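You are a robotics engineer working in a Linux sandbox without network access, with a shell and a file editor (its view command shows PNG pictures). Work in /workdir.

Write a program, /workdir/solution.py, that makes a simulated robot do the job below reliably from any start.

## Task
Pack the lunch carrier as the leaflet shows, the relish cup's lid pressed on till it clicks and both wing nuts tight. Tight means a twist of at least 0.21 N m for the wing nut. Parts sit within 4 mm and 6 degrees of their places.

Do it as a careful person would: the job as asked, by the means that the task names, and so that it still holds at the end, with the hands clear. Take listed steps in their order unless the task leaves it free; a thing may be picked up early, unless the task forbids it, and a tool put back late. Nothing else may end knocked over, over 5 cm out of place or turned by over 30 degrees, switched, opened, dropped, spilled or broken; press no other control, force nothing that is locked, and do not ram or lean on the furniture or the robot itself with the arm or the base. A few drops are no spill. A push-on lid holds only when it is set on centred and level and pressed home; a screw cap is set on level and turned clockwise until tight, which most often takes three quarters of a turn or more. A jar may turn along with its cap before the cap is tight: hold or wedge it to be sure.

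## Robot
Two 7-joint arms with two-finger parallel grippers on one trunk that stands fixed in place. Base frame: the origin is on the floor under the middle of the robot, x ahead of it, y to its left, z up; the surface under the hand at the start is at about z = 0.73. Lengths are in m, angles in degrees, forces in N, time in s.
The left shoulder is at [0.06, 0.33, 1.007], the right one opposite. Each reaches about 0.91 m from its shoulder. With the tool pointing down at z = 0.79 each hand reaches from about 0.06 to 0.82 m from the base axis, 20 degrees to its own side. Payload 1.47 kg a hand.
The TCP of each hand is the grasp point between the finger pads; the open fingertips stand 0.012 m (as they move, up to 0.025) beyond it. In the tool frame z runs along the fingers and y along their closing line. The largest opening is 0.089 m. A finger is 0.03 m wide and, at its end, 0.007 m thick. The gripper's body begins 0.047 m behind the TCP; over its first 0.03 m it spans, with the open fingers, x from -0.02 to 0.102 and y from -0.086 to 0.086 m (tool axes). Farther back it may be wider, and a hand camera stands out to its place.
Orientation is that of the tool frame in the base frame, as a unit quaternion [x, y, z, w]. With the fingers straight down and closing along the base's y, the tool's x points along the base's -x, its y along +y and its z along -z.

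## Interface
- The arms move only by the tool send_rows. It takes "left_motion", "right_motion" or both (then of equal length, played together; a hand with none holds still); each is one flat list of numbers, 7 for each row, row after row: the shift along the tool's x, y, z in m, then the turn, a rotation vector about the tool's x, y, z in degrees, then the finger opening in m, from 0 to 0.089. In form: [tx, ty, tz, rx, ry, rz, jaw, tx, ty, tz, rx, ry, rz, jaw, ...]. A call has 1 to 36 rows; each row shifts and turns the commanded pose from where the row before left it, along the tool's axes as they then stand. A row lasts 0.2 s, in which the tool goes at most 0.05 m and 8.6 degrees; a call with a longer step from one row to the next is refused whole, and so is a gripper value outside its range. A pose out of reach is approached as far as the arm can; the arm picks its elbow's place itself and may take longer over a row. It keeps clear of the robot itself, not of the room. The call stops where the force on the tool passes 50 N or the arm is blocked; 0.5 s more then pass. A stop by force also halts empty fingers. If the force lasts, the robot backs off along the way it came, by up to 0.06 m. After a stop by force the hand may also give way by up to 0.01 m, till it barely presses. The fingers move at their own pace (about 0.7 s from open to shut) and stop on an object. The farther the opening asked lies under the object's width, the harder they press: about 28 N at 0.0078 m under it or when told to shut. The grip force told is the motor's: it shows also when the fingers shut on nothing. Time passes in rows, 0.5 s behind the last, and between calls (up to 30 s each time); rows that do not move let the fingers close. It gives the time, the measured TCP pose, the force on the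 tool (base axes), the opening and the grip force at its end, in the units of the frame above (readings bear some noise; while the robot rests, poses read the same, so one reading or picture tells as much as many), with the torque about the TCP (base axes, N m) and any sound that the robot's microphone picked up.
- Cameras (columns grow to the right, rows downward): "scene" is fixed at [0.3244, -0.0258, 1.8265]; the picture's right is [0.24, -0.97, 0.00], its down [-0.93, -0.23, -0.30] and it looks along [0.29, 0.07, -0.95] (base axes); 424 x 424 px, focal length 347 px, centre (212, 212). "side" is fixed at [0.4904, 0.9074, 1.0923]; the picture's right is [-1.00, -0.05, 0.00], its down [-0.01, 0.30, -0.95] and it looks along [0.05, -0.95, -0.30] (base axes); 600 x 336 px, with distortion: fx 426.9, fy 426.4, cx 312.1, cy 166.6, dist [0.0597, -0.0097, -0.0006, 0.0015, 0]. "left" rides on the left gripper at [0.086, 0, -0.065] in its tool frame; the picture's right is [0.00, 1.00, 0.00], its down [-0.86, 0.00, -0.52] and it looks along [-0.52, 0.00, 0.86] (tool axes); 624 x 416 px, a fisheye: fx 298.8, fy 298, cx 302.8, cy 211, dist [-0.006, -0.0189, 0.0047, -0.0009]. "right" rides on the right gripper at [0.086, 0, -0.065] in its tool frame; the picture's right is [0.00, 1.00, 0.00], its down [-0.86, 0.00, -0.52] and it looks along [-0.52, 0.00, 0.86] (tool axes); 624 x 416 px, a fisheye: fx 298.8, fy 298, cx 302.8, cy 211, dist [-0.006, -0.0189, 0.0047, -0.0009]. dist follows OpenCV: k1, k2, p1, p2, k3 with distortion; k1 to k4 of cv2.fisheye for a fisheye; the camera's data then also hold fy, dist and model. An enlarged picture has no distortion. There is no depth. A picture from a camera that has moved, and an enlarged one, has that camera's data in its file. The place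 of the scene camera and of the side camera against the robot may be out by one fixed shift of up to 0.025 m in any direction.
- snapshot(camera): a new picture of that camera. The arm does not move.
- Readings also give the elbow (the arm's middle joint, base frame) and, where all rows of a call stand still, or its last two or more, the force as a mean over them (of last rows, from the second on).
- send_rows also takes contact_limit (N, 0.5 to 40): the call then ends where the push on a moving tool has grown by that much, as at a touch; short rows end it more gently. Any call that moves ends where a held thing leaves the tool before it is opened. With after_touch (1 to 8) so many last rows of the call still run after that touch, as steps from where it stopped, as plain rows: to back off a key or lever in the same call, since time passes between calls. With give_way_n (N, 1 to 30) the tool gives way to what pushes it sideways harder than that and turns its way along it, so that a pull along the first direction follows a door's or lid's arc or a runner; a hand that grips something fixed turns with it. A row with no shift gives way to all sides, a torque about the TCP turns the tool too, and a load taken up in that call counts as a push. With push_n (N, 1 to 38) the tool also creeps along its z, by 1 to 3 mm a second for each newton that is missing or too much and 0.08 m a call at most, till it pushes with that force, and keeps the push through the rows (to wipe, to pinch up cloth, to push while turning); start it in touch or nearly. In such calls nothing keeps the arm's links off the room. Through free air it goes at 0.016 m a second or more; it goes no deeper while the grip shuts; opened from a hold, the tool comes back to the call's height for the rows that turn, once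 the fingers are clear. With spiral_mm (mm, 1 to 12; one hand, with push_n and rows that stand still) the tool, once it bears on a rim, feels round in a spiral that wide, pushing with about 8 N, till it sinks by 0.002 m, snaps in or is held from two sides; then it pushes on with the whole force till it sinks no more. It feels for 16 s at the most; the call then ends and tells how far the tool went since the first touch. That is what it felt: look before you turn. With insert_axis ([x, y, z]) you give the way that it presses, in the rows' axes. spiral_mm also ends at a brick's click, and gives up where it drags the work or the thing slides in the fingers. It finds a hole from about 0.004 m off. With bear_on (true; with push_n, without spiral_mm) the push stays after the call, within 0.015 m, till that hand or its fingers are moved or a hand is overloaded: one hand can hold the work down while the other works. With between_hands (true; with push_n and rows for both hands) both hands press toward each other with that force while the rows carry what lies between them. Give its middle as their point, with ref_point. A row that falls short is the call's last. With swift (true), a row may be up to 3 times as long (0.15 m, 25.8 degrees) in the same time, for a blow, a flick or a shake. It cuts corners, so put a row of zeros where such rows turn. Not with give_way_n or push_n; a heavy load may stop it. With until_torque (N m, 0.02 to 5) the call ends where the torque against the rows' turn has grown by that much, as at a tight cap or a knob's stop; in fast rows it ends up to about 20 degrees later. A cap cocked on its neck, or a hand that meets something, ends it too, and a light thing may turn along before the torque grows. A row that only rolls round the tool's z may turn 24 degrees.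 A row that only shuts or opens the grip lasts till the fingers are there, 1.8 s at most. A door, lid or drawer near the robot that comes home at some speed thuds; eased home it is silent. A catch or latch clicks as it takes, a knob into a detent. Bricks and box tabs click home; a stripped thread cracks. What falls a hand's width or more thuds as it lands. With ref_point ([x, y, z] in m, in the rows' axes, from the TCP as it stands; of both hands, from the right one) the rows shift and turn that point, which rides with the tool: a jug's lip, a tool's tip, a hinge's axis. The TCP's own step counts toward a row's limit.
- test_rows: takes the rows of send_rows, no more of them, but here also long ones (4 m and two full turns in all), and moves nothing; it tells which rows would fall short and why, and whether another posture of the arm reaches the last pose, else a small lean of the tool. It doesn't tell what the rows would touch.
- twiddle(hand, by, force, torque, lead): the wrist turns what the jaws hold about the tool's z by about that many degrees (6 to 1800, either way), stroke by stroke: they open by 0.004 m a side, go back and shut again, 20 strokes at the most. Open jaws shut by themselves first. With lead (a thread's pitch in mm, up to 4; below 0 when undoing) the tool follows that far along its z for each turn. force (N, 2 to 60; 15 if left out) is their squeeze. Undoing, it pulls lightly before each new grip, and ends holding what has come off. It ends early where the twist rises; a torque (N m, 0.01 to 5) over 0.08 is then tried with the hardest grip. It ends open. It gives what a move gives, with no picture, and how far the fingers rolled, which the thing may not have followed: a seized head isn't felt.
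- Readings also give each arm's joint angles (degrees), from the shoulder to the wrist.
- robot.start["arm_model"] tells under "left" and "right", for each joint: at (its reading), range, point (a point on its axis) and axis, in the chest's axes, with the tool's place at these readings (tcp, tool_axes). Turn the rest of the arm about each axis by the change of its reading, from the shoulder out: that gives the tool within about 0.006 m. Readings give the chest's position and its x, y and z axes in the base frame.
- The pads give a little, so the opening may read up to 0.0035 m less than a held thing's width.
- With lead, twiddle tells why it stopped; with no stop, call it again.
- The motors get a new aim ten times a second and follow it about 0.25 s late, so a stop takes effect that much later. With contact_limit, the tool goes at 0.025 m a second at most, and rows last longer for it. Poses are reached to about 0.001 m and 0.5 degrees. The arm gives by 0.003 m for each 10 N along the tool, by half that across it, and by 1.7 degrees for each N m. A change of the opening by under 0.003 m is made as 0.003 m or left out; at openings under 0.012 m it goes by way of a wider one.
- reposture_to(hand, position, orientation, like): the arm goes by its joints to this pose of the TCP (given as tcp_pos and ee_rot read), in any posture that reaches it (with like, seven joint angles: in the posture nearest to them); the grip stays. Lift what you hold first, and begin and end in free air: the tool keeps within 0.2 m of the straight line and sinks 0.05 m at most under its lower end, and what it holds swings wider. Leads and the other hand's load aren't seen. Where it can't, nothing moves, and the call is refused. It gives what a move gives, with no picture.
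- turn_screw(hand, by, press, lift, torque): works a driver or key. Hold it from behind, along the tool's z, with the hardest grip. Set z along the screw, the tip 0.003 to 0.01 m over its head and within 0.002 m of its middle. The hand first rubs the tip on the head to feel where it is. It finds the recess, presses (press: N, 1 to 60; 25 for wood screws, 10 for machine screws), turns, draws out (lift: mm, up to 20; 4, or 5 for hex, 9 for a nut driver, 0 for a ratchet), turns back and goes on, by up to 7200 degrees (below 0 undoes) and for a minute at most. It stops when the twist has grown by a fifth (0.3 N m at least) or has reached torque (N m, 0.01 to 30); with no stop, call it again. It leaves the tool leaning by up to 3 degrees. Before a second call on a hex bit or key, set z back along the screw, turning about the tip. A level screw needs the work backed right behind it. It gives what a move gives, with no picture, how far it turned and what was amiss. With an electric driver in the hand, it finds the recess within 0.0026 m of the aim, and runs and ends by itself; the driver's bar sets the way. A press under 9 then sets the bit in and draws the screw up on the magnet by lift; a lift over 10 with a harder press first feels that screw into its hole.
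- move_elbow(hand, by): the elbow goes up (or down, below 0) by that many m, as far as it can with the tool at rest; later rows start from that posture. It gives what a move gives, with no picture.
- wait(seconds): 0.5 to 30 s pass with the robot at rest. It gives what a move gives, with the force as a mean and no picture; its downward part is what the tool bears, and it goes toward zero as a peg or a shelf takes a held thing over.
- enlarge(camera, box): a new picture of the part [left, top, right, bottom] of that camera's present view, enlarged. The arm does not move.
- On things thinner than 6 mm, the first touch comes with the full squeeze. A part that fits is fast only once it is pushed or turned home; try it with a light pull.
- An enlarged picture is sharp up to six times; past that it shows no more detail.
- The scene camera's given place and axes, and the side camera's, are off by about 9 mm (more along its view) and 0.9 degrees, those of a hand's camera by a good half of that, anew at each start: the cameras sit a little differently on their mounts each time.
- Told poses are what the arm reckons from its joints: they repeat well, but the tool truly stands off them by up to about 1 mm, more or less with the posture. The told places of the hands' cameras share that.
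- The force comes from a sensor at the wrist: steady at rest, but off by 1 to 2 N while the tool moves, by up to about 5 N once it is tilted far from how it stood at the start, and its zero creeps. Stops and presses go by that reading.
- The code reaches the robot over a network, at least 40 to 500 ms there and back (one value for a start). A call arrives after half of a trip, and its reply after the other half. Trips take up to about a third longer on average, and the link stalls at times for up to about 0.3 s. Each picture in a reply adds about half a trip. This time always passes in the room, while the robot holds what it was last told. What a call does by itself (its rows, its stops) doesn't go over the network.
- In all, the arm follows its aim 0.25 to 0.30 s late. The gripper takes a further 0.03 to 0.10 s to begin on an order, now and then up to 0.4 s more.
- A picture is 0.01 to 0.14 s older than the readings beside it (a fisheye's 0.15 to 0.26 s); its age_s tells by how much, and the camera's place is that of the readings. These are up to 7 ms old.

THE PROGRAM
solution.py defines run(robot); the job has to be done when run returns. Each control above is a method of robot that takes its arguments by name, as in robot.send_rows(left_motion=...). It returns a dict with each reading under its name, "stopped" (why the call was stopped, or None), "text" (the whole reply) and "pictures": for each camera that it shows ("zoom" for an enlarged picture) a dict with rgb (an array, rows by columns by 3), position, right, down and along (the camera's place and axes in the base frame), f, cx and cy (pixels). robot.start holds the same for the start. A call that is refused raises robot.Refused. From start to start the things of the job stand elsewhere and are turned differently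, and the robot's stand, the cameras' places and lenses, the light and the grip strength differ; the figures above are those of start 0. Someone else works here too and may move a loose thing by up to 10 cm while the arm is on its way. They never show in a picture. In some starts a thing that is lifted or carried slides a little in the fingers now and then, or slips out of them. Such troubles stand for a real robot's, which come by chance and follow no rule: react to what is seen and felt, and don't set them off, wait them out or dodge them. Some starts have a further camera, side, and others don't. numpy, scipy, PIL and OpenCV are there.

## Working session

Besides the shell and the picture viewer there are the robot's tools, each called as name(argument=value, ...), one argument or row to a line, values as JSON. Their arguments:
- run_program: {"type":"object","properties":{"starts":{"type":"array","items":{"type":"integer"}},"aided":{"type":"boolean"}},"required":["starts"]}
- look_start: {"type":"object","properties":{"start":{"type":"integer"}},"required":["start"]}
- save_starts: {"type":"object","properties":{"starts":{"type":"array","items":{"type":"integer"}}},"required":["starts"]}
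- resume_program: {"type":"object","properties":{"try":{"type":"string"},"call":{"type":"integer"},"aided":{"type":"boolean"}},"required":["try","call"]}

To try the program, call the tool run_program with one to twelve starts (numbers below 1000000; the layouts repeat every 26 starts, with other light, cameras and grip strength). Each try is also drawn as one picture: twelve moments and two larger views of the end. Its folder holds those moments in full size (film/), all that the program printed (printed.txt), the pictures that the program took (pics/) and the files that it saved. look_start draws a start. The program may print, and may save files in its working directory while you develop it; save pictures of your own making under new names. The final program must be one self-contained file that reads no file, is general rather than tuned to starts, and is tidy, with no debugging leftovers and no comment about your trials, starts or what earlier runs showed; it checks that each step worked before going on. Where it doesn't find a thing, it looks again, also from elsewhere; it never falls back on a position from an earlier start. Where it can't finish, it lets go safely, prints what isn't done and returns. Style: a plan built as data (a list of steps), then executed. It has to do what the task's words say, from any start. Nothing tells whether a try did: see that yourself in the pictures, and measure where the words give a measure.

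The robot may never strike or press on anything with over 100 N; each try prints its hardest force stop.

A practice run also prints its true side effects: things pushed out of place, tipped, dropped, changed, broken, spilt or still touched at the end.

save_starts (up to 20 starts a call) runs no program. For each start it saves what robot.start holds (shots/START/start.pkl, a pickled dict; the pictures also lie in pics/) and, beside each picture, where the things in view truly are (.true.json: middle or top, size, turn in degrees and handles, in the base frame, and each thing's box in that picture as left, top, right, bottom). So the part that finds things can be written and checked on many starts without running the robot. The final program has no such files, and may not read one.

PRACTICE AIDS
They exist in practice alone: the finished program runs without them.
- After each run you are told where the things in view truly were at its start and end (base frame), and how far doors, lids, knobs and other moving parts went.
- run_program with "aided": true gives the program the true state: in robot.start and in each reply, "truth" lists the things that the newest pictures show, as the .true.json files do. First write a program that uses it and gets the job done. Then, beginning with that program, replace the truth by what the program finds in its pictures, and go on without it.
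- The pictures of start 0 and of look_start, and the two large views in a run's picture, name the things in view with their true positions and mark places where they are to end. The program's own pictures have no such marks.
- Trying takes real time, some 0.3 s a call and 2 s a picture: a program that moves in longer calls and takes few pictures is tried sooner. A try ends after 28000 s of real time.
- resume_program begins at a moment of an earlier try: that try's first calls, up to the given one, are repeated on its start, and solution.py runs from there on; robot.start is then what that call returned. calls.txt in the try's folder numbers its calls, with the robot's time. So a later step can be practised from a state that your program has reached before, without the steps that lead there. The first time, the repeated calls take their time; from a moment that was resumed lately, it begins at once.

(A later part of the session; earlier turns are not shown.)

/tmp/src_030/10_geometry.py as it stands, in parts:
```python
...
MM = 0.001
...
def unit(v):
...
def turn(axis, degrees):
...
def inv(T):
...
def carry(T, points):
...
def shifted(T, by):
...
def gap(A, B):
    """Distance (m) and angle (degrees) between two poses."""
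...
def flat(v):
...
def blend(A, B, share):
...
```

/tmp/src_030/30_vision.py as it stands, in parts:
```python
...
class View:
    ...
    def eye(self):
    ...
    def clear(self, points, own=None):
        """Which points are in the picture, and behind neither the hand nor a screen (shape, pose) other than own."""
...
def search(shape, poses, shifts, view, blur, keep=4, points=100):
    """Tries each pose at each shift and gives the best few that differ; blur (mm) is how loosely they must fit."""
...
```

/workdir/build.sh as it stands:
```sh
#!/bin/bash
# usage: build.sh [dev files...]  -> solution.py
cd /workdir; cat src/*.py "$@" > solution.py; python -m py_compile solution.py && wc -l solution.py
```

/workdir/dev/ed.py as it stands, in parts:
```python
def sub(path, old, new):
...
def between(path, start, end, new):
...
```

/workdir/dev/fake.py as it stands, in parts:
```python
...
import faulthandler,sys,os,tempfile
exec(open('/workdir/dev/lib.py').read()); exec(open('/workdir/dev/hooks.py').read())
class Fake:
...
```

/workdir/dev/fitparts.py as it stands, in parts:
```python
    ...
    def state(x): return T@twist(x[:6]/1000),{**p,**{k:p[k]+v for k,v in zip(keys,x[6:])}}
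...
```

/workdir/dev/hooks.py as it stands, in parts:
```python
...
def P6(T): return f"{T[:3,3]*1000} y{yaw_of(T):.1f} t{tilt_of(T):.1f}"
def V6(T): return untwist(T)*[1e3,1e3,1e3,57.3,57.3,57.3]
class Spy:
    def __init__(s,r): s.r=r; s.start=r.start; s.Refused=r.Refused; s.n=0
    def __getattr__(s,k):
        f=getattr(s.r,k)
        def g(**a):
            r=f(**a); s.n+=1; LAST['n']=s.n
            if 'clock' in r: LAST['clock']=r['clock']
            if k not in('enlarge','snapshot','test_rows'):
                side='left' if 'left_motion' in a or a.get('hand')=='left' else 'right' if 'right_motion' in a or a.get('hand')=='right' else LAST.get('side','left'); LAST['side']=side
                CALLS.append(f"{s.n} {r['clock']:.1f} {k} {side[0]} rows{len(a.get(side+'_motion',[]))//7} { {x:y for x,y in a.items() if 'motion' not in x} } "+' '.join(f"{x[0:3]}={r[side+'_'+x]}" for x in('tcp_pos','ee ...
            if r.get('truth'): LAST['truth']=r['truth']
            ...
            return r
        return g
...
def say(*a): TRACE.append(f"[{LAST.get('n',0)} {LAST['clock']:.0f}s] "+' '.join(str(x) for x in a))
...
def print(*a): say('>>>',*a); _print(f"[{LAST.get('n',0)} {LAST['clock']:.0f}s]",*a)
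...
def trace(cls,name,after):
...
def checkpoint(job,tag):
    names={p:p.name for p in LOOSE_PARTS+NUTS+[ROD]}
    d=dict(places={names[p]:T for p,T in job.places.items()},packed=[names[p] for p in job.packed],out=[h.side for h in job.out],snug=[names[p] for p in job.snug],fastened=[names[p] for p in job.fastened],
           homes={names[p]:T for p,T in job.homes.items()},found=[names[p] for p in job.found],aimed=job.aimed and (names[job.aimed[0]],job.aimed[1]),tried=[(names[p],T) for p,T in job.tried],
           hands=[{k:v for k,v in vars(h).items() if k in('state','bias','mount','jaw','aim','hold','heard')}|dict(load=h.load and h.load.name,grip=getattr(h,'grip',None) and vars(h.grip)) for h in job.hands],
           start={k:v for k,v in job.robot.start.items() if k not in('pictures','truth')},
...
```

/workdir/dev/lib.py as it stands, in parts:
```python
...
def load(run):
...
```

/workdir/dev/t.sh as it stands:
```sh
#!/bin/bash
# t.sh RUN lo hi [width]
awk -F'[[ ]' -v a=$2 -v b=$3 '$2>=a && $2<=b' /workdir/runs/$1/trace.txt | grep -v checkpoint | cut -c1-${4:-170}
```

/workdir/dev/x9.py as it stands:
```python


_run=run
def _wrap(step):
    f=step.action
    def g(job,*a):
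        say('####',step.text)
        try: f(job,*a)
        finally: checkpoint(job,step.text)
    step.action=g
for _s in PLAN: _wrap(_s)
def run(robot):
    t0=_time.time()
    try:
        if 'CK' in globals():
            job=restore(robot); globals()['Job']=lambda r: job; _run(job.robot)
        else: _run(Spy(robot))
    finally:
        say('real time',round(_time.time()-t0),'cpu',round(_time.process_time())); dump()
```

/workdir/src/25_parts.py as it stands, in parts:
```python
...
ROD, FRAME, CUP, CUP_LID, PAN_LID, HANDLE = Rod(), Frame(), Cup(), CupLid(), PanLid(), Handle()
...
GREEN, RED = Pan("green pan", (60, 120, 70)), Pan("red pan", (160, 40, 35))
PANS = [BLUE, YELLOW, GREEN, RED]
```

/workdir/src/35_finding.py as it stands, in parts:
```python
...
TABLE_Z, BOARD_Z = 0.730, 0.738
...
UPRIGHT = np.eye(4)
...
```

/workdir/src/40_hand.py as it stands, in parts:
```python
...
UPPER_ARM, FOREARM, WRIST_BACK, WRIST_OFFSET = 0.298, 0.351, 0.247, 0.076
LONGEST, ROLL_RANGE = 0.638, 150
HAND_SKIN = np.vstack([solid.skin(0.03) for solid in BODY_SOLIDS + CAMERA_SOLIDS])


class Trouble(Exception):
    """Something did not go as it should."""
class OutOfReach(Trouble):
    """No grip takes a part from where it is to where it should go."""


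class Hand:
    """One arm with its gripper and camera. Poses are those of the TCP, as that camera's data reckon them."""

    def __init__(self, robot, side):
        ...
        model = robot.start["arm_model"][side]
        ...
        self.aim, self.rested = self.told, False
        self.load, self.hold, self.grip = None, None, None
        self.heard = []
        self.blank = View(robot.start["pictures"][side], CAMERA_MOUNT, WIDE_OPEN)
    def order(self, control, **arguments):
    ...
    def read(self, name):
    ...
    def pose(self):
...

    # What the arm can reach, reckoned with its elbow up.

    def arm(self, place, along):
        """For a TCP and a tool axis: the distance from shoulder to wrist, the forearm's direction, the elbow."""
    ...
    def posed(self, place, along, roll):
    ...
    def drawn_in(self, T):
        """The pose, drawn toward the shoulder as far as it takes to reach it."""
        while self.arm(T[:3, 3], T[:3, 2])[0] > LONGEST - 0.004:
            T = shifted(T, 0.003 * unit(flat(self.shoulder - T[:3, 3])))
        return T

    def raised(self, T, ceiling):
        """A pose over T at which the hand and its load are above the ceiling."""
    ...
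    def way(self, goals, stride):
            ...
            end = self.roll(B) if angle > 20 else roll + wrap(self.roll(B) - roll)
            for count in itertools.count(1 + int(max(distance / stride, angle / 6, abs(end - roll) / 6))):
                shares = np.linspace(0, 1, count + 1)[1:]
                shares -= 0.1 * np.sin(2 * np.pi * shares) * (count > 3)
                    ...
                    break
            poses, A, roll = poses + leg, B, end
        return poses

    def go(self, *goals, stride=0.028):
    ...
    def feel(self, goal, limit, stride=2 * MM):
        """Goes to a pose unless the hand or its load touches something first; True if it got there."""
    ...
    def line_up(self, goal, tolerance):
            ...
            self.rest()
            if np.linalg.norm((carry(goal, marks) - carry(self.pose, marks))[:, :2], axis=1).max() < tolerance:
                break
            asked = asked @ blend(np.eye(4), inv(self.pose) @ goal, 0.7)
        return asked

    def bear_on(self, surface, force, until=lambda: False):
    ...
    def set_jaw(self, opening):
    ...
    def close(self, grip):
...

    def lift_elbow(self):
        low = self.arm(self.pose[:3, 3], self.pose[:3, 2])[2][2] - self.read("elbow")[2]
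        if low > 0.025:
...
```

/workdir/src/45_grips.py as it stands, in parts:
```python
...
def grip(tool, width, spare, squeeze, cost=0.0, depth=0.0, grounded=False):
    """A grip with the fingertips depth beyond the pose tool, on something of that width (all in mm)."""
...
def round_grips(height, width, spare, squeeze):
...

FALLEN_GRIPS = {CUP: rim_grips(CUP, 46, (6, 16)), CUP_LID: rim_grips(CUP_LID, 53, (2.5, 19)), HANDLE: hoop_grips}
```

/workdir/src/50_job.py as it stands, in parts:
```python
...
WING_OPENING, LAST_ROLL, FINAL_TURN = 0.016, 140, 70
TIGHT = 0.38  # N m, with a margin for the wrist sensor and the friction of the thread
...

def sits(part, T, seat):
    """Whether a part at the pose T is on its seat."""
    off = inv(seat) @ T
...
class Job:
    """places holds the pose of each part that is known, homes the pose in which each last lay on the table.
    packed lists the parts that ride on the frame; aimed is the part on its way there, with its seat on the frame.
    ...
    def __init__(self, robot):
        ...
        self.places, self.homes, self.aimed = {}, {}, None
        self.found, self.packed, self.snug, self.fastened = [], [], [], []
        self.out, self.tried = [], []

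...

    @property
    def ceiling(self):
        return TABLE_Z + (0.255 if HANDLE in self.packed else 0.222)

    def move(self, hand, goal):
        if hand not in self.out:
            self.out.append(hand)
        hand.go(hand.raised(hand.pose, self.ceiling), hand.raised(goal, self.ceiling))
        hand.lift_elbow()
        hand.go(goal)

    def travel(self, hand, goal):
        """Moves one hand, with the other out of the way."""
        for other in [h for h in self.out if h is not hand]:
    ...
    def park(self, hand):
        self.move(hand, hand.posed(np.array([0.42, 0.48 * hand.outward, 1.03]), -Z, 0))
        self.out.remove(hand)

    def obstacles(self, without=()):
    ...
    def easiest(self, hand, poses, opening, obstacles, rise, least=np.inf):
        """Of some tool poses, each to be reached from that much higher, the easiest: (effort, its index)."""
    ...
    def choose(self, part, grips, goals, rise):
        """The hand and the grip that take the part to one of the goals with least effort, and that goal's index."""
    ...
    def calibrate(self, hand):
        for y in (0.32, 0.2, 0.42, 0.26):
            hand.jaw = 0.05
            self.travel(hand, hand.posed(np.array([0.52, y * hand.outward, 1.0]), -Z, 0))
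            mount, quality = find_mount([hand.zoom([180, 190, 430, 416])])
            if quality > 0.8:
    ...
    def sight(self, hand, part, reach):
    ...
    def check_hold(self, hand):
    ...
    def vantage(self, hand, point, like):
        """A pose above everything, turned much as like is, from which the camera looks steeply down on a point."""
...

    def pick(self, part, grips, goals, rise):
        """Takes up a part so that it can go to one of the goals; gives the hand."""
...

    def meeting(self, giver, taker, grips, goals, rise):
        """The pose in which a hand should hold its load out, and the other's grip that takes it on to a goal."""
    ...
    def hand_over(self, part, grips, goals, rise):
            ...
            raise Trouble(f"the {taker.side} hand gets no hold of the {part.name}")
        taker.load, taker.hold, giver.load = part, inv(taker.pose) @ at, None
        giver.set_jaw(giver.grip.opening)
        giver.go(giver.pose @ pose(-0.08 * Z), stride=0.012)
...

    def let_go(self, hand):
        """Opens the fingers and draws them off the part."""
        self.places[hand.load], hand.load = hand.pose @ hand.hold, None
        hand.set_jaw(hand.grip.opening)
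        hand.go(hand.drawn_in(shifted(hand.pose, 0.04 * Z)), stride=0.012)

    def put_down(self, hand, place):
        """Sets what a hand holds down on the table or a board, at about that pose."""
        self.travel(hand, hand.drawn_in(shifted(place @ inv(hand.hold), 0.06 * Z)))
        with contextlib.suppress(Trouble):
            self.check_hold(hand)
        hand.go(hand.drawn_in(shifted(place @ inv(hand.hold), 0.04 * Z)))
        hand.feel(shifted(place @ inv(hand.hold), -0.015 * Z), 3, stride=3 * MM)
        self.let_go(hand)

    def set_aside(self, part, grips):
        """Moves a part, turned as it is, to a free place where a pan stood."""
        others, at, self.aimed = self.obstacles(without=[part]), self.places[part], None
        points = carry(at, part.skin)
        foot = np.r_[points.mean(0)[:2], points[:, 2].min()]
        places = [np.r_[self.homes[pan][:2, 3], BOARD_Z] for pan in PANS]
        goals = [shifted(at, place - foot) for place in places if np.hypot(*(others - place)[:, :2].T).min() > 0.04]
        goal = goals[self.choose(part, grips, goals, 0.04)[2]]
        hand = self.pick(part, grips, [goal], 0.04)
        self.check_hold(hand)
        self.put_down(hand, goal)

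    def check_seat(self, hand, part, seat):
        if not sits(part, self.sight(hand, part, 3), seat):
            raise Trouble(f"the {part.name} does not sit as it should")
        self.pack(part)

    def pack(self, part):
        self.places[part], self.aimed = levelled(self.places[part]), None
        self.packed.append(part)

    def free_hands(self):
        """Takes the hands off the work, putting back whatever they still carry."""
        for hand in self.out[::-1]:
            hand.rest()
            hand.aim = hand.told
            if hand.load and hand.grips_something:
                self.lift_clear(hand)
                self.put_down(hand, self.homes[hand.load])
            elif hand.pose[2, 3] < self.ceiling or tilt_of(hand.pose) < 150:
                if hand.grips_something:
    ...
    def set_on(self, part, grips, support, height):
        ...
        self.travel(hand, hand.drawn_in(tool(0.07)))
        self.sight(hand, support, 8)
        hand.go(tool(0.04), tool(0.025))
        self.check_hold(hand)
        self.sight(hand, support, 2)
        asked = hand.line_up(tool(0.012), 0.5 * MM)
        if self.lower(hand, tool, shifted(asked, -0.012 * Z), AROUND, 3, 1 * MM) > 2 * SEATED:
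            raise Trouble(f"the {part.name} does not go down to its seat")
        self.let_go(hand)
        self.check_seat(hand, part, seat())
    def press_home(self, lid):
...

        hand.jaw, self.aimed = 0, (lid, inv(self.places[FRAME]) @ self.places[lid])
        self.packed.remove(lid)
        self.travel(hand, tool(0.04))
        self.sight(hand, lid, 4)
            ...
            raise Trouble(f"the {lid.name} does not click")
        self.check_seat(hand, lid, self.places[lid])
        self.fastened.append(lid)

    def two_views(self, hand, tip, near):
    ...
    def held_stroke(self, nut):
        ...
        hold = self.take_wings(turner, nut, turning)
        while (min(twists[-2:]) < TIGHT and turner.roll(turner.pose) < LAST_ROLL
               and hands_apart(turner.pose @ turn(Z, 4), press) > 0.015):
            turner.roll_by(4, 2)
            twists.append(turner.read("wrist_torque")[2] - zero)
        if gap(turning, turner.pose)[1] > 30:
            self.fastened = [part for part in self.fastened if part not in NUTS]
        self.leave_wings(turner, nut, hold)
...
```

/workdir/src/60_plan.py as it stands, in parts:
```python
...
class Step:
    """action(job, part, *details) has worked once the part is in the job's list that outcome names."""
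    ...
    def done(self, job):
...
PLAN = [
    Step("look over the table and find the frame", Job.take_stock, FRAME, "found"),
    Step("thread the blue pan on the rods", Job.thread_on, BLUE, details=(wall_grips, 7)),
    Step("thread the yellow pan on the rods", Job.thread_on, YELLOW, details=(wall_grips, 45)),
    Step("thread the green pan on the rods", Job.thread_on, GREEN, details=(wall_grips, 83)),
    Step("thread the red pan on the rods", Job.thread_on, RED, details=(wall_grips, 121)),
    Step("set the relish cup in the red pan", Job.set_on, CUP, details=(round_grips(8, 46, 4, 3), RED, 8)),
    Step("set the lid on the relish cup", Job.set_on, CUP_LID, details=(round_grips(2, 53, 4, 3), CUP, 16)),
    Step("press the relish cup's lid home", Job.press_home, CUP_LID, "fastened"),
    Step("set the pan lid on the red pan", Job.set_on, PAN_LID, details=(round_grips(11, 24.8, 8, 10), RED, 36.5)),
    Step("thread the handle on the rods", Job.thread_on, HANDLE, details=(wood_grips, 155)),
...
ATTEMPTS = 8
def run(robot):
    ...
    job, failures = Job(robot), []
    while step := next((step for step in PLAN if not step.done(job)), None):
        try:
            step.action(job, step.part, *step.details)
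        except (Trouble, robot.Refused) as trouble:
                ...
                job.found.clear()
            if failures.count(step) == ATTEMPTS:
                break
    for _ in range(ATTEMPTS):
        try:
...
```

```bash
cd /workdir; python - <<'E'
import re
for f,s in (('runs/029_start101/log.txt','l'),('runs/030_start116/log.txt','r')):
    print(f); prev=None;n=0
    for l in open(f):
        m=re.search(r'joi=\[([^\]]*)\]',l)
        if m and l.split()[3]==s:
            j=[float(x) for x in m.group(1).split(',')]
            if prev is not None and (abs(j[0]-prev[0])>35 or abs(j[2]-prev[2])>35) and max(abs(j[0]),abs(j[2]),abs(prev[0]),abs(prev[2]))>90:
                print('  ',' '.join(l.split()[:5]),re.search(r'tcp=\[[^\]]*\]',l).group(0),re.search(r'ee_=\[[^\]]*\]',l).group(0),prev,'->',j)
            prev=j
E
```

```text
runs/029_start101/log.txt
   1199 1962.1 send_rows l rows6 tcp=[0.6303, 0.1233, 1.0111] ee_=[0.99, 0.138, -0.003, -0.002] [-41.2, -23.2, 62.8, 120.4, 16.0, 52.6, 15.3] -> [-123.7, -39.4, 121.5, 71.2, 32.7, 86.7, 18.2]
   1200 1963.5 move_elbow l rows0 tcp=[0.6299, 0.1238, 1.0107] ee_=[0.99, 0.138, -0.002, -0.002] [-123.7, -39.4, 121.5, 71.2, 32.7, 86.7, 18.2] -> [-145.3, -28.5, 159.0, 73.1, 9.9, 80.5, 30.1]
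runs/030_start116/log.txt
   19 47.5 send_rows r rows13 tcp=[0.4169, -0.4957, 1.0403] ee_=[0.985, 0.003, 0.174, 0.001] [-106.5, -8.9, 111.8, 114.1, 8.6, 43.1, 1.8] -> [-142.7, 53.7, 130.8, 136.6, -40.0, 66.1, 6.1]
   25 55.6 send_rows r rows13 tcp=[0.6201, -0.2595, 1.0] ee_=[0.985, 0.004, 0.175, 0.002] [-168.3, 37.7, 146.3, 138.7, -16.3, 55.4, -12.7] -> [-127.2, -4.8, 134.1, 114.3, 1.0, 42.5, 6.6]
   58 111.5 send_rows r rows28 tcp=[0.5365, -0.4915, 0.9765] ee_=[-0.474, 0.88, 0.0, 0.003] [-107.5, 6.3, 145.6, 121.0, -3.8, 64.4, 31.6] -> [-148.7, -9.6, 126.7, 108.2, 8.7, 66.2, 98.2]
   147 251.5 send_rows r rows18 tcp=[0.5593, -0.0435, 0.9797] ee_=[0.995, 0.071, -0.072, 0.003] [-167.2, 19.7, 149.4, 123.1, -10.3, 74.5, 9.0] -> [-129.9, -30.4, 149.6, 76.3, 17.1, 85.3, 11.4]
   374 563.6 send_rows r rows18 tcp=[0.5572, -0.0425, 0.9777] ee_=[0.998, 0.068, -0.001, -0.001] [-173.2, 19.4, 154.4, 124.2, -8.3, 73.7, 7.5] -> [-124.0, -22.8, 148.0, 89.1, 12.6, 71.8, 14.1]
   382 575.2 send_rows r rows21 tcp=[0.7285, -0.3099, 0.9766] ee_=[0.707, 0.707, 0.005, -0.005] [-112.9, 7.1, 151.2, 122.0, -3.6, 64.0, 32.2] -> [-162.2, -49.5, 143.5, 48.9, 27.7, 88.3, -98.9]
   398 596.8 send_rows r rows25 tcp=[0.5635, -0.0861, 1.0298] ee_=[0.998, 0.064, 0.001, -0.017] [-156.7, -54.8, 141.7, 65.4, 33.8, 70.4, -103.4] -> [-108.7, -25.4, 120.5, 86.4, 24.0, 80.4, 3.0]
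   426 632.8 send_rows r rows9 tcp=[0.7453, -0.4292, 1.0184] ee_=[0.993, -0.077, 0.072, -0.053] [-99.8, -12.7, 103.8, 113.8, 14.4, 43.9, -2.6] -> [-170.2, -51.1, 129.6, 46.0, 45.4, 88.8, -14.8]
   442 661.4 send_rows r rows36 tcp=[0.5038, -0.0878, 1.0805] ee_=[0.533, 0.587, -0.346, 0.502] [-166.3, -69.7, 131.5, 53.5, 49.5, 66.4, -15.7] -> [-85.8, -54.1, 110.1, 78.6, -22.8, 99.3, -70.4]
   444 665.2 move_elbow r rows0 tcp=[0.4684, -0.0368, 1.0913] ee_=[0.484, 0.57, -0.403, 0.527] [-86.4, -61.6, 111.8, 67.3, -24.8, 110.5, -77.3] -> [-109.1, -44.9, 161.0, 63.7, -54.4, 126.0, -60.8]
   636 967.1 send_rows r rows36 tcp=[0.6366, -0.133, 1.0356] ee_=[0.601, 0.516, 0.2, -0.577] [-39.7, 53.3, 42.3, 80.9, -38.1, 61.2, 62.2] -> [-39.5, 80.9, 90.8, 66.5, -7.1, 85.4, -54.0]
   638 972.4 move_elbow r rows0 tcp=[0.6231, -0.0513, 1.0427] ee_=[0.398, 0.586, 0.399, -0.582] [-35.8, 94.0, 99.3, 74.8, -9.1, 73.2, -81.9] -> [-8.3, 48.6, 18.2, 70.1, 69.9, 99.3, -117.1]
   935 1415.6 send_rows r rows25 tcp=[0.4943, -0.0452, 1.0401] ee_=[0.985, -0.001, 0.172, 0.003] [63.7, 49.2, -64.3, 67.0, 42.8, 87.3, 120.9] -> [141.0, 14.4, -109.0, 115.0, 3.2, 53.3, 32.0]
   979 1480.4 send_rows r rows11 tcp=[0.4947, -0.0433, 1.0408] ee_=[0.985, -0.001, 0.172, 0.004] [172.7, -47.9, -117.6, 68.0, -41.1, 86.0, 12.5] -> [115.7, -13.1, -71.9, 113.1, -30.7, 59.7, 56.0]
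   984 1490.5 send_rows r rows17 tcp=[0.4154, -0.4778, 1.0335] ee_=[0.98, -0.197, 0.001, 0.002] [115.7, -13.2, -71.9, 113.1, -30.7, 59.7, 56.0] -> [65.8, -56.1, -58.1, 120.6, -45.3, 95.4, 41.3]
```

```bash
cd /workdir; cp -r src /tmp/src_032; python - <<'E'
exec(open('/workdir/dev/ed.py').read())
# bounded loops
sub('40_hand.py','''        while self.arm(T[:3, 3], T[:3, 2])[0] > LONGEST - 0.004:
            T = shifted(T, 0.003 * unit(flat(self.shoulder - T[:3, 3])))
        return T
''','''        for _ in range(100):
            if self.arm(T[:3, 3], T[:3, 2])[0] < LONGEST - 0.004:
                return T
            T = shifted(T, 0.003 * unit(flat(self.shoulder - T[:3, 3])))
        raise OutOfReach(f"the {self.side} arm is too short")
''')
sub('40_hand.py','''            for count in itertools.count(1 + int(max(distance / stride, angle / 6, abs(end - roll) / 6))):
''','''            fewest = 1 + int(max(distance / stride, angle / 6, abs(end - roll) / 6))
            for count in range(fewest, 4 * fewest + 10):
''')
sub('40_hand.py','''                    break
            poses, A, roll = poses + leg, B, end
''','''                    break
            else:
                raise OutOfReach(f"the {self.side} wrist finds no smooth way")
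            poses, A, roll = poses + leg, B, end
''')
sub('40_hand.py','''    """No grip takes a part from where it is to where it should go."""''','''    """The arms cannot get to where they would have to."""''')
sub('40_hand.py','''            if np.linalg.norm((carry(goal, marks) - carry(self.pose, marks))[:, :2], axis=1).max() < tolerance:
                break
            asked = asked @ blend(np.eye(4), inv(self.pose) @ goal, 0.7)
        return asked
''','''            miss = np.linalg.norm((carry(goal, marks) - carry(self.pose, marks))[:, :2], axis=1).max()
            if miss < tolerance:
                break
            asked = asked @ blend(np.eye(4), inv(self.pose) @ goal, 0.7)
        if miss > 2.5 * MM:
            raise Trouble(f"the {self.side} arm does not get to where it is aimed")
        return asked
''')
sub('40_hand.py','''LONGEST, ROLL_RANGE = 0.638, 150
''','''LONGEST, ROLL_RANGE = 0.638, 150
EASY_POSTURE = [12, -21, -30, 124, -11, 74, 10]
''')
sub('40_hand.py','''        self.load, self.hold, self.grip = None, None, None
''','''        self.load, self.hold, self.grip, self.attitude = None, None, None, None
''')
sub('40_hand.py','''    """One arm with its gripper and camera. Poses are those of the TCP, as that camera's data reckon them."""''',
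'''    """One arm with its gripper and camera. Poses are those of the TCP, as that camera's data reckon them.
    load is the part in the fingers, hold its pose in the tool's axes, attitude a pose in which it can be set down."""''')
sub('40_hand.py','''    # What the arm can reach, reckoned with its elbow up.
''','''    @property
    def twisted(self):
        """Whether the shoulder has wound itself up toward the stops of its joints."""
        return np.abs(self.read("joint angles")[[0, 2]]).max() > 110

    @property
    def parked(self):
        return self.posed(np.array([0.42, 0.48 * self.outward, 1.03]), -Z, 0)

    # What the arm can reach, reckoned with its elbow up.
''')
sub('40_hand.py','''    def lift_elbow(self):
''','''    def untwist_arm(self):
        """Brings the joints back to an easy posture, in the free air beside the work."""
        for rise in (0.05, 0.12):
            if self.twisted:
                self.go(shifted(self.parked, rise * Z))
                with contextlib.suppress(self.robot.Refused):
                    self.order(self.robot.reposture_to, hand=self.side, position=self.read("tcp_pos").tolist(),
                               orientation=self.read("ee_rot").tolist(), like=EASY_POSTURE)
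                self.aim = self.told

    def lift_elbow(self):
''')
sub('50_job.py','''        hand.go(hand.raised(hand.pose, self.ceiling), hand.raised(goal, self.ceiling))
        hand.lift_elbow()
''','''        hand.go(hand.raised(hand.pose, self.ceiling), hand.raised(goal, self.ceiling))
        if hand.twisted and not hand.load:
            hand.untwist_arm()
            hand.go(hand.raised(goal, self.ceiling))
        hand.lift_elbow()
''')
sub('50_job.py','''        self.move(hand, hand.posed(np.array([0.42, 0.48 * hand.outward, 1.03]), -Z, 0))
''','''        self.move(hand, hand.parked)
''')
# grasp / pick
between('50_job.py','    def pick(self, part, grips, goals, rise):','    def meeting(', '''    def grasp(self, part, grips, goals, rise):
        """Closes a hand on a part so that it can go to one of the goals; gives the hand."""
        for height, reach in ((0.09, 12), (0.03, 4)):
            hand, g, _ = self.choose(part, grips, goals, rise)
            hand.jaw, over = g.opening, hand.drawn_in(shifted(self.places[part] @ g.at, height * Z))
            if np.less(gap(hand.pose, over), (0.1, 35)).all() and over[2, 3] < hand.pose[2, 3] < self.ceiling:
                hand.go(over)
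            else:
                self.travel(hand, over)
            tool = self.sight(hand, part, reach) @ g.at
        self.tried.append((part, tool))
        hand.go(shifted(tool, 0.03 * Z))
        touched = not hand.feel(shifted(tool, 2 * MM * g.grounded * Z), 5, stride=4 * MM)
        if touched and gap(hand.pose, tool)[0] > 3.5 * MM:
            raise Trouble(f"the fingers met something on their way round the {part.name}")
        if g.grounded:
            hand.feel(shifted(tool, -5 * MM * Z), 3, stride=0.7 * MM)
        elif touched:
            hand.go(shifted(hand.pose, 1.5 * MM * Z))
        hand.close(g)
        return hand

    def pick(self, part, grips, goals, rise):
        hand = self.grasp(part, grips, goals, rise)
        at = self.places.pop(part)
        if part not in self.homes or foot_of(part, at)[2] < BOARD_Z + 0.004:
            self.homes[part] = foot_of(part, at)
        hand.load, hand.hold, hand.attitude = part, inv(hand.pose) @ at, at
        for each in self.hands:
            each.heard.clear()
        hand.go(shifted(hand.pose, 0.025 * Z), stride=8 * MM)
        return hand

''')
sub('50_job.py','''        taker.load, taker.hold, giver.load = part, inv(taker.pose) @ at, None
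''','''        taker.load, taker.hold, taker.attitude, giver.load = part, inv(taker.pose) @ at, UPRIGHT, None
''')
sub('50_job.py','''def sits(part, T, seat):
''','''def foot_of(part, T):
    """The point under the middle of a part, at the height that it rests on."""
    points = carry(T, part.skin)
    return np.r_[(points.min(0) + points.max(0))[:2] / 2, points[:, 2].min()]


def sits(part, T, seat):
''')
sub('50_job.py','''homes the pose in which each last lay on the table.''','''homes the point on which each last lay on the table.''')
between('50_job.py','    def let_go(self, hand):','    def check_seat(', '''    def let_go(self, hand):
        """Opens the fingers and draws them off the part."""
        if hand.load:
            self.places[hand.load], hand.load = hand.pose @ hand.hold, None
        hand.set_jaw(hand.grip.opening)
        hand.go(hand.drawn_in(shifted(hand.pose, 0.04 * Z)), stride=0.012)

    def put_down(self, hand, place):
        """Sets what a hand holds down on the table or a board, at about that pose."""
        self.travel(hand, hand.drawn_in(shifted(place @ inv(hand.hold), 0.06 * Z)))
        with contextlib.suppress(Trouble):
            self.check_hold(hand)
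        hand.go(hand.drawn_in(shifted(place @ inv(hand.hold), 0.04 * Z)))
        hand.feel(shifted(place @ inv(hand.hold), -0.015 * Z), 3, stride=3 * MM)
        self.let_go(hand)

    def spare_places(self, part, T, owners):
        """The poses of a part, turned as T is, on those of the owners' homes that are free now."""
        others = self.obstacles(without=[part])
        homes = [self.homes[owner] for owner in owners if owner in self.homes]
        return [shifted(T, home - foot_of(part, T)) for home in homes if np.hypot(*(others - home)[:, :2].T).min() > 0.04]

    def put_back(self, hand):
        """Sets a load down where it came from or, failing that, where a pan stood."""
        for yaw in (0, 45, -45, 90, -90, 135, -135, 180):
            for goal in self.spare_places(hand.load, turn(Z, yaw) @ hand.attitude, [hand.load] + PANS):
                if self.easiest(hand, [goal @ inv(hand.hold)], hand.grip.opening, self.obstacles(), 0.03)[1] is not None:
                    return self.put_down(hand, goal)
        self.put_down(hand, hand.drawn_in(shifted(hand.attitude, self.homes[hand.load] - foot_of(hand.load, hand.attitude))))

    def set_aside(self, part, grips):
        """Moves a part, turned as it is, to a free place where a pan stood."""
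        goals, self.aimed = self.spare_places(part, self.places[part], PANS), None
        goal = goals[self.choose(part, grips, goals, 0.04)[2]]
        hand = self.pick(part, grips, [goal], 0.04)
        self.check_hold(hand)
        self.put_down(hand, goal)

''')
sub('50_job.py','''                self.put_down(hand, self.homes[hand.load])
''','''                self.put_back(hand)
''')
sub('50_job.py','''        self.check_seat(hand, lid, self.places[lid])
        self.fastened.append(lid)
''','''        self.pack(lid)
        self.fastened.append(lid)

    def centre(self, cup, lid, grips, pan):
        """Measures a closed cup against its pan from above and, if it has wandered, shifts it back by its lid."""
        hand, middle = self.out[0], self.places[pan][:3, 3] + 0.04 * Z
        for _ in range(4):
            self.travel(hand, self.vantage(hand, middle, hand.posed(middle, -Z, 0)))
            off = flat((self.sight(hand, pan, 4) - self.sight(hand, lid, 24))[:3, 3])
            self.places[cup][:2, 3] = self.places[lid][:2, 3]
            if np.linalg.norm(off) < 2 * MM:
                return self.snug.append(cup)
            hand = self.grasp(lid, grips, [shifted(self.places[lid], off)], 0.03)
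            start = hand.pose
            hand.go(shifted(start, 3 * MM * Z), shifted(start, off + 3 * MM * Z), stride=2 * MM)
            hand.feel(shifted(start, off - 2 * MM * Z), 3, stride=1 * MM)
            self.let_go(hand)
        raise Trouble(f"the {cup.name} does not stay in the middle of the {pan.name}")
''')
sub('50_job.py','''        while (min(twists[-2:]) < TIGHT and turner.roll(turner.pose) < LAST_ROLL
''','''        while (min(twists[-2:]) < TIGHT and len(twists) < 70 and turner.roll(turner.pose) < LAST_ROLL
''')
sub('50_job.py','''        if gap(turning, turner.pose)[1] > 30:
''','''        if len(twists) > 10:
''')
sub('60_plan.py','''    Step("set the lid on the relish cup", Job.set_on, CUP_LID, details=(round_grips(2, 53, 4, 3), CUP, 16)),
    Step("press the relish cup's lid home", Job.press_home, CUP_LID, "fastened"),
''','''    Step("set the lid on the relish cup", Job.set_on, CUP_LID, details=(CUP_LID_GRIPS, CUP, 16)),
    Step("press the relish cup's lid home", Job.press_home, CUP_LID, "fastened"),
    Step("centre the relish cup in the red pan", Job.centre, CUP, "snug", (CUP_LID, CUP_LID_GRIPS, RED)),
''')
sub('60_plan.py','''details=(round_grips(8, 46, 4, 3), RED, 8))''','''details=(CUP_GRIPS, RED, 8))''')
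sub('60_plan.py','''details=(round_grips(11, 24.8, 8, 10), RED, 36.5))''','''details=(KNOB_GRIPS, RED, 36.5))''')
sub('45_grips.py','''FALLEN_GRIPS = {''','''CUP_GRIPS, CUP_LID_GRIPS, KNOB_GRIPS = round_grips(8, 46, 4, 3), round_grips(2, 53, 4, 3), round_grips(11, 24.8, 8, 10)
FALLEN_GRIPS = {''')
sub('60_plan.py','''    while step := next((step for step in PLAN if not step.done(job)), None):
        try:
''','''    for _ in range(ATTEMPTS * len(PLAN)):
        step = next((step for step in PLAN if not step.done(job)), None)
        if step is None or failures.count(step) == ATTEMPTS:
            break
        try:
''')
sub('60_plan.py','''            if failures.count(step) == ATTEMPTS:
                break
''','')
E
grep -n "homes" src/*.py dev/*.py | cut -c1-170
```

```text
src/50_job.py:45:    """places holds the pose of each part that is known, homes the point on which each last lay on the table.
src/50_job.py:52:        self.places, self.homes, self.aimed = {}, {}, None
src/50_job.py:148:        if not (part.fallen and part in self.homes):
src/50_job.py:331:        if part not in self.homes or foot_of(part, at)[2] < BOARD_Z + 0.004:
src/50_job.py:332:            self.homes[part] = foot_of(part, at)
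src/50_job.py:441:        """The poses of a part, turned as T is, on those of the owners' homes that are free now."""
src/50_job.py:443:        homes = [self.homes[owner] for owner in owners if owner in self.homes]
src/50_job.py:444:        return [shifted(T, home - foot_of(part, T)) for home in homes if np.hypot(*(others - home)[:, :2].T).min() > 0.04]
src/50_job.py:452:        self.put_down(hand, hand.drawn_in(shifted(hand.attitude, self.homes[hand.load] - foot_of(hand.load, hand.attitude))))
dev/fake.py:27:    _print('home',{p.name:P6(T) for p,T in job.homes.items() if p is CUP_LID})
dev/hooks.py:71:           homes={names[p]:T for p,T in job.homes.items()},found=[names[p] for p in job.found],aimed=job.aimed and (names[job.aimed[0]],job.aimed[1]),trie
dev/hooks.py:87:    job.homes={parts[n]:T for n,T in d.get('homes',{}).items()}; job.found=[parts[n] for n in d.get('found',['frame'])]
dev/hooks.py:97:trace(Job,'seek',lambda j,r,h,view,part,z: say('seek',part.name,f'z{z*1000:.0f} q{r[0]:.2f}',P6(r[1])) if r[1] is not None and part in j.homes else 0)
dev/x10.py:9:        home=job.homes[part]
```

```bash
cd /workdir; for r in runs/029_* runs/030_*; do echo -n "$(basename $r): "; awk '/####/{s=$0} /SOUND/{sub(/.*#### /,"",s); x=$0; sub(/.*SOUND/,"",x); printf "%s -> %s | ", substr(s,1,22), substr(x,1,40)} /bearing/ && s~/press/{x=$0; sub(/.* F /,"",x); printf "F=%s | ", substr(x,1,18)}' $r/trace.txt; echo; done | cut -c1-330
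```

```text
029_start100: press the relish cup's ->  ['heard: snap'] [] | F=[-2.4  0.8 10.5] M | 
029_start101: press the relish cup's ->  ['heard: snap'] [] | F=[-0.7  0.5 14.6] M | 
029_start102: press the relish cup's ->  ['heard: snap'] [] | F=[-1.8 -0.5 19.4] M | thread the handle on t ->  ['heard: thud'] [] | 
029_start103: press the relish cup's ->  ['heard: snap'] [] | F=[ 0.2  0.1 11.8] M | 
029_start104: press the relish cup's ->  ['heard: snap'] [] | F=[-1.8  0.2 18.2] M | 
029_start105: press the relish cup's ->  ['heard: snap'] [] | F=[-0.2 -0.3  9.3] M | look over the table an ->  ['heard: thud'] [] | set the first wing nut ->  ['heard: thud'] [] | set the first wing nut ->  ['heard: thud, thud, thud'] [] | 
030_start106: press the relish cup's ->  ['heard: snap'] [] | F=[-0.6 -0.7 13.3] M | 
030_start107: press the relish cup's ->  ['heard: snap'] [] | F=[-1.8  0.6 18.4] M | 
030_start108: press the relish cup's ->  ['heard: snap'] [] | F=[-2.5 -1.4 17.1] M | 
030_start109: press the relish cup's ->  ['heard: snap'] [] | F=[-0.6 -0.4 16.1] M | set the pan lid on the ->  ['heard: thud'] [] | 
030_start110: press the relish cup's ->  ['heard: snap'] [] | F=[-0.9  1.6 13.7] M | 
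030_start111: set the lid on the rel ->  ['heard: thud'] [] | 
030_start112: press the relish cup's ->  ['heard: snap'] [] | F=[ 0.8  0.  10. ] M | 
030_start113: press the relish cup's ->  ['heard: snap'] [] | F=[-0.6  0.5 17.8] M | 
030_start114: press the relish cup's ->  ['heard: snap'] [] | F=[-2.2 -1.  10.4] M | 
030_start115: press the relish cup's ->  ['heard: snap'] [] | F=[-2.   1.7 22. ] M | 
030_start116: press the relish cup's ->  ['heard: snap'] [] | F=[-0.9  0.  11.6] M | 
030_start117: press the relish cup's ->  ['heard: snap'] [] | F=[-3.2  1.6 19.2] M | 
```

```bash
cd /workdir; python - <<'E'
exec(open('/workdir/dev/ed.py').read())
between('50_job.py','    def put_back(self, hand):','    def set_aside(','''    def put_back(self, hand):
        """Sets a load down where it came from or, failing that, where a pan stood."""
        part, obstacles = hand.load, self.obstacles()
        goals = (goal for yaw in (0, 45, -45, 90, -90, 135, -135, 180)
                 for goal in self.spare_places(part, turn(Z, yaw) @ hand.attitude, [part] + PANS)
                 if self.easiest(hand, [goal @ inv(hand.hold)], hand.grip.opening, obstacles, 0.03)[0] < np.inf)
        self.put_down(hand, next(goals, shifted(hand.attitude, self.homes[part] - foot_of(part, hand.attitude))))

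''')
sub('50_job.py','''        self.packed.append(part)

''','''        self.packed.append(part)

    def unpack(self, part):
        """No longer counts on a part being on its seat, so that the next look round checks it."""
        self.aimed = part, inv(self.places[FRAME]) @ self.places[part]
        self.packed.remove(part)

''')
sub('50_job.py','''        hand.jaw, self.aimed = 0, (lid, inv(self.places[FRAME]) @ self.places[lid])
        self.packed.remove(lid)
''','''        hand.jaw = 0
        self.unpack(lid)
''')
sub('50_job.py','''        self.sight(hand, support, 8)
        hand.go(tool(0.04), tool(0.025))
''','''        try:
            self.sight(hand, support, 8)
        except Trouble:
            if support is CUP:
                self.unpack(CUP)
            raise
        hand.go(tool(0.04), tool(0.025))
''')
sub('50_job.py','''        self.found, self.packed, self.snug, self.fastened = [], [], [], []
''','''        self.found, self.packed, self.centred, self.snug, self.fastened = [], [], [], [], []
''')
sub('50_job.py','return self.snug.append(cup)','return self.centred.append(cup)')
sub('60_plan.py','Job.centre, CUP, "snug",','Job.centre, CUP, "centred",')
p='/workdir/dev/hooks.py'; s=open(p).read()
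s=s.replace("job.homes={parts[n]:T for n,T in d.get('homes',{}).items()};","job.homes={parts[n]:foot_of(parts[n],T) if T.ndim==2 else T for n,T in d.get('homes',{}).items()}; job.centred=[parts[n] for n in d.get('centred',['relish cup'] if 'pan lid' in d['packed'] else [])]\n    for h in job.hands:\n        if h.load and h.attitude is None: h.attitude=d['homes'][h.load.name]\n   ")
s=s.replace("fastened=[names[p] for p in job.fastened],","fastened=[names[p] for p in job.fastened],centred=[names[p] for p in job.centred],")
s=s.replace("'aim','hold','heard')","'aim','hold','heard','attitude')")
s=s.replace("            r=f(**a); s.n+=1; LAST['n']=s.n\n","            watch(0); r=f(**a); s.n+=1; LAST['n']=s.n; watch(240)\n            if s.n>4500: raise RuntimeError('too many calls')\n")
s=s.replace("class Spy:","""import signal
def _late(*a): raise RuntimeError('watchdog')
def watch(t):
    try: signal.signal(signal.SIGALRM,_late); signal.alarm(t)
    except ValueError: LAST['nowatch']=1
class Spy:""")
s+="""trace(Hand,'untwist_arm',lambda h,r: say('untwisted',h.side,h.read('joint angles'),P6(h.pose),h.state['text'][:200].replace('\\n',' ')))
trace(Job,'put_down',lambda j,r,h,place: say('put down at',P6(place)))
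"""
open(p,'w').write(s)
p='/workdir/dev/x9.py'; s=open(p).read()
s=s.replace("say('real time',","watch(0); say('nowatch' if LAST.get('nowatch') else '','real time',")
open(p,'w').write(s)
E
sed -n 84,100p dev/hooks.py | cut -c1-220; ./build.sh dev/hooks.py dev/x9.py; sed -i "s/_print('home',.*/_print('home',{p.name:T for p,T in job.homes.items() if p is CUP_LID})/" dev/fake.py; cd /tmp; for c in 686 732 760 783 807; do timeout 60 python -u /workdir/dev/fake.py /workdir/runs/032_start111/ck_$c.txt 2>&1 | cut -c1-200 | tail -8; done
```

```text
    open(f"ck_{LAST['n']}.txt",'w').write("CK='"+base64.b64encode(zlib.compress(pickle.dumps(d))).decode()+"'\n"); say('checkpoint',tag,LAST['n'])
def restore(robot):
    d=pickle.loads(zlib.decompress(base64.b64decode(CK))); parts={p.name:p for p in LOOSE_PARTS+NUTS+[ROD]}
    robot=Spy(robot); robot.start=dict(d['start'],pictures=d['pics']); robot.n=LAST['n']=d['n']; job=Job(robot)
    job.places={parts[n]:T for n,T in d['places'].items()}; job.packed=[parts[n] for n in d['packed']]
    for h,v in zip(job.hands,d['hands']):
        vars(h).update(v); h.load=parts.get(v['load']); h.grip=v['grip'] and Grip(**({'shut':0.02,'cost':0,'grounded':False}|{k:x for k,x in v['grip'].items() if k!='width'}))
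        if h.side in d.get('out',[d.get('busy')]): job.out.append(h)
    job.snug=[parts[n] for n in d.get('snug',[])]; job.fastened=[parts[n] for n in d.get('fastened',[])]
    job.homes={parts[n]:foot_of(parts[n],T) if T.ndim==2 else T for n,T in d.get('homes',{}).items()}; job.centred=[parts[n] for n in d.get('centred',['relish cup'] if 'pan lid' in d['packed'] else [])]
    for h in job.hands:
        if h.load and h.attitude is None: h.attitude=d['homes'][h.load.name]
    job.found=[parts[n] for n in d.get('found',['frame'])]
    job.aimed=d.get('aimed') and (parts[d['aimed'][0]],d['aimed'][1]); job.tried=[(parts[n],T) for n,T in d.get('tried',[])]
    return job
trace(Hand,'bear_on',lambda h,r,*a,**k: st(h,'bearing'))
trace(Hand,'roll_by',lambda h,r,deg,step,**k: st(h,f'rolled {deg:.0f} {r}') if step<15 else 0)
2126 solution.py
    hand.go(hand.raised(hand.pose, self.ceiling), hand.raised(goal, self.ceiling))
    ~~~~~~~^^^^^^^^^^^^^^^^^^^^^^^^^^^^^^^^^^^^^^^^^^^^^^^^^^^^^^^^^^^^^^^^^^^^^^^
  File "/workdir/src/40_hand.py", line 157, in go
    if not self.send(self.way(goals, stride)):
                     ~~~~~~~~^^^^^^^^^^^^^^^
  File "/workdir/src/40_hand.py", line 152, in way
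    raise OutOfReach(f"the {self.side} wrist finds no smooth way")
OutOfReach: the left wrist finds no smooth way
    hand.untwist_arm()
    ~~~~~~~~~~~~~~~~^^
  File "<string>", line 62, in g
  File "/workdir/src/40_hand.py", line 219, in untwist_arm
    self.order(self.robot.reposture_to, hand=self.side, position=self.read("tcp_pos").tolist(),
               ^^^^^^^^^^^^^^^^^^^^^^^
  File "<string>", line 16, in __getattr__
AttributeError: 'Fake' object has no attribute 'reposture_to'
    red pan [553.  -76.6 848.1] y30.7 t0.3
    relish cup [555.4 -66.  859.8] y40.0 t0.2
    relish cup lid [551.5 -67.7 874. ] y59.8 t0.2
    left [ 418.6  479.3 1030.4] y22.4 t179.6 load None None [ 80.2 -75.1 -54.6 118.3 -58.2 111.4  51.9] 0.0612 0.0 strain 3.1422059194252262e-12
    right [554.  -65.7 949.4] y59.9 t179.5 load None None [ 36.7  18.6  -9.8  96.2   2.9  65.7 -33.7] 0.0 21.1 strain 0.0009644188071056897
home {'relish cup lid': array([0.6, 0.1, 0.7])}

picture asked
    red pan [553.  -76.6 848.1] y30.7 t0.3
    relish cup [555.4 -66.  859.8] y40.0 t0.2
    relish cup lid [552.4 -67.1 872.1] y59.8 t6.6
    left [ 418.6  479.3 1030.8] y22.5 t179.6 load None None [ 12.4 -20.9 -29.9 124.2 -10.6  74.    9.5] 0.0889 0.0 strain 1.2013645478566575e-12
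    right [ 502.3  -77.4 1039.8] y-0.4 t159.7 load None None [ 34.5  -6.8  -0.7 118.2 -14.1  52.2  41.2] 0.0889 0.0 strain 0.002877087112878039
home {'relish cup lid': array([0.6, 0.1, 0.7])}

picture asked
    hand.go(hand.raised(hand.pose, self.ceiling), hand.raised(goal, self.ceiling))
    ~~~~~~~^^^^^^^^^^^^^^^^^^^^^^^^^^^^^^^^^^^^^^^^^^^^^^^^^^^^^^^^^^^^^^^^^^^^^^^
  File "/workdir/src/40_hand.py", line 157, in go
    if not self.send(self.way(goals, stride)):
                     ~~~~~~~~^^^^^^^^^^^^^^^
  File "/workdir/src/40_hand.py", line 152, in way
    raise OutOfReach(f"the {self.side} wrist finds no smooth way")
OutOfReach: the right wrist finds no smooth way
```

```bash
cd /workdir; dev/t.sh 030_start116 0 60 150; ls runs/030_start116/ck_* | head -30 | xargs -n1 basename | tr '\n' ' '; ls runs/029_start102/ck_* | xargs -n1 basename | tr '\n' ' '; dev/t.sh 029_start102 400 520 170
```

```text
[0 0s] #### look over the table and find the frame
[8 14s] survey l (0.62, 0.29) frame:0.68 yellow pan:0.81 green pan:0.39 red pan:0.81 handle:0.31 pan lid:0.98 relish cup:0.88 relish cup lid:0.83 know
[18 39s] survey r (0.62, 0.29) frame:0.69 green pan:0.76 handle:0.68 known 8
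[23 51s] follow frame [548.9 -40.2 730. ] y8.3 t0.0 q0.59 frame [548.9 -40.2 729.8] y8.3 t0.0
[24 51s] follow frame [548.7 -43.1 733. ] y8.5 t0.0 q0.76 frame [548.7 -43.1 729.8] y8.5 t0.0
[24 51s] #### thread the blue pan on the rods
[28 58s] survey r (0.62, 0.29)  known 8
[34 67s] survey l (0.62, 0.29)  known 8
[38 73s] survey l (0.62, 0.08)  known 8
[45 87s] survey r (0.62, 0.08)  known 8
[49 94s] survey r (0.62, 0.48) blue pan:0.79 known 9
[49 94s] == blue pan right grip [ -0.  -54.   53.1] y180.0 t180.0 at [ 491.3 -461.9  737.6] y56.6 t0.4
[53 101s] rod [619.9 -32.9 930. ] was [621.9 -32.2 929.8] elev 77 q0.83
[57 105s] rod [473.8 -54.7 929.9] was [475.5 -54.1 929.8] elev 77 q0.82
[57 105s] frame [546.8 -43.8 729.8] y8.5 t0.0 miss 0.14
[57 105s] == blue pan right grip [ -0.  -54.   53.1] y180.0 t180.0 at [ 491.3 -461.9  737.6] y56.6 t0.4
ck_1019.txt ck_144.txt ck_193.txt ck_24.txt ck_244.txt ck_281.txt ck_317.txt ck_335.txt ck_371.txt ck_419.txt ck_468.txt ck_618.txt ck_670.txt ck_815.txt ck_857.txt ck_93.txt ck_983.txt ck_113.txt ck_142.txt ck_163.txt ck_212.txt ck_23.txt ck_269.txt ck_308.txt ck_346.txt ck_371.txt ck_411.txt ck_432.txt ck_452.txt ck_513.txt ck_531.txt ck_592.txt ck_610.txt ck_67.txt ck_671.txt ck_689.txt ck_751.txt [404 615s] lined [ 0.3  0.1 -0.2] asked [-0.5 -0.1 -0.7]
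[405 618s] feel False load [579.5  33.9 885.7] y-100.2 t0.3 F [-0.7 -0.4  1.2]
[411 624s] sight pan lid [579.7  33.7 885.7] y-100.2 t0.2 q0.93
[411 624s] #### thread the handle on the rods
[411 624s] == handle right grip [-0.   2.2 84.3] y180.0 t170.0 at [ 735.2 -210.5  737.6] y89.8 t0.4
[418 637s] sight handle [ 734.8 -211.2  736.2] y89.8 t0.1 q0.87
[418 637s] == handle right grip [ 0.  -0.  84.5] y-0.0 t180.0 at [ 734.8 -211.2  736.2] y89.8 t0.1
[424 650s] sight handle [ 734.7 -210.2  736.8] y89.8 t0.4 q0.80
[426 654s] feel True tool [ 734.2 -209.5  820.1] y90.1 t179.4 F [-0.8  0.1  0.8]
[431 658s] hold vs plan [-2.  -1.   1.5 -0.8  0.3  0.2] q0.82 jaw 15.2 21.7
[432 661s] SOUND ['heard: thud'] []
[432 661s] stop: stopped in row 7 (right hand): the held thing left the tool; the commanded pose is now the measured one
[432 661s] >>> Could not thread the handle on the rods: the right arm was stopped: stopped in row 7 (right hand): the held thing left the tool; the commanded pose is now 
[432 661s] #### look over the table and find the frame
[440 674s] survey l (0.62, 0.29) handle:0.31 known 8
[446 684s] survey r (0.62, 0.29)  known 8
[451 691s] follow red pan [580.9  33.1 852.7] y-2.2 t3.1 q0.00 frame [580.7  33.  730.5] y177.9 t0.0
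[452 691s] follow red pan [580.4  35.1 850.1] y-2.0 t0.5 q0.75 frame [580.2  35.  730.5] y178.1 t0.0
[452 691s] #### thread the handle on the rods
[456 699s] survey r (0.62, 0.29) handle:0.13 known 8
[462 709s] survey l (0.62, 0.29) handle:0.35 known 8
[466 715s] survey l (0.62, 0.08) handle:0.36 known 8
[473 730s] survey r (0.62, 0.08) handle:0.28 known 8
[477 737s] survey r (0.62, 0.48) handle:0.31 known 8
[483 747s] survey l (0.62, 0.48) handle:0.13 known 8
[487 754s] survey l (0.52, 0.18) handle:0.21 known 8
[493 765s] survey r (0.52, 0.18) handle:0.27 known 8
[497 771s] survey r (0.52, 0.4) handle:0.08 known 8
[503 780s] survey l (0.52, 0.4) handle:0.27 known 8
[507 786s] survey l (0.68, 0.2) handle:0.27 known 8
[513 798s] survey r (0.68, 0.2) handle:0.31 known 8
[513 798s] >>> Could not thread the handle on the rods: the handle is nowhere to be seen.
[513 798s] #### look over the table and find the frame
[519 810s] survey l (0.62, 0.29) handle:0.29 known 8
```

```bash
cd /workdir; ./build.sh dev/hooks.py runs/030_start111/ck_519.txt dev/x9.py
```

```text
2127 solution.py
```

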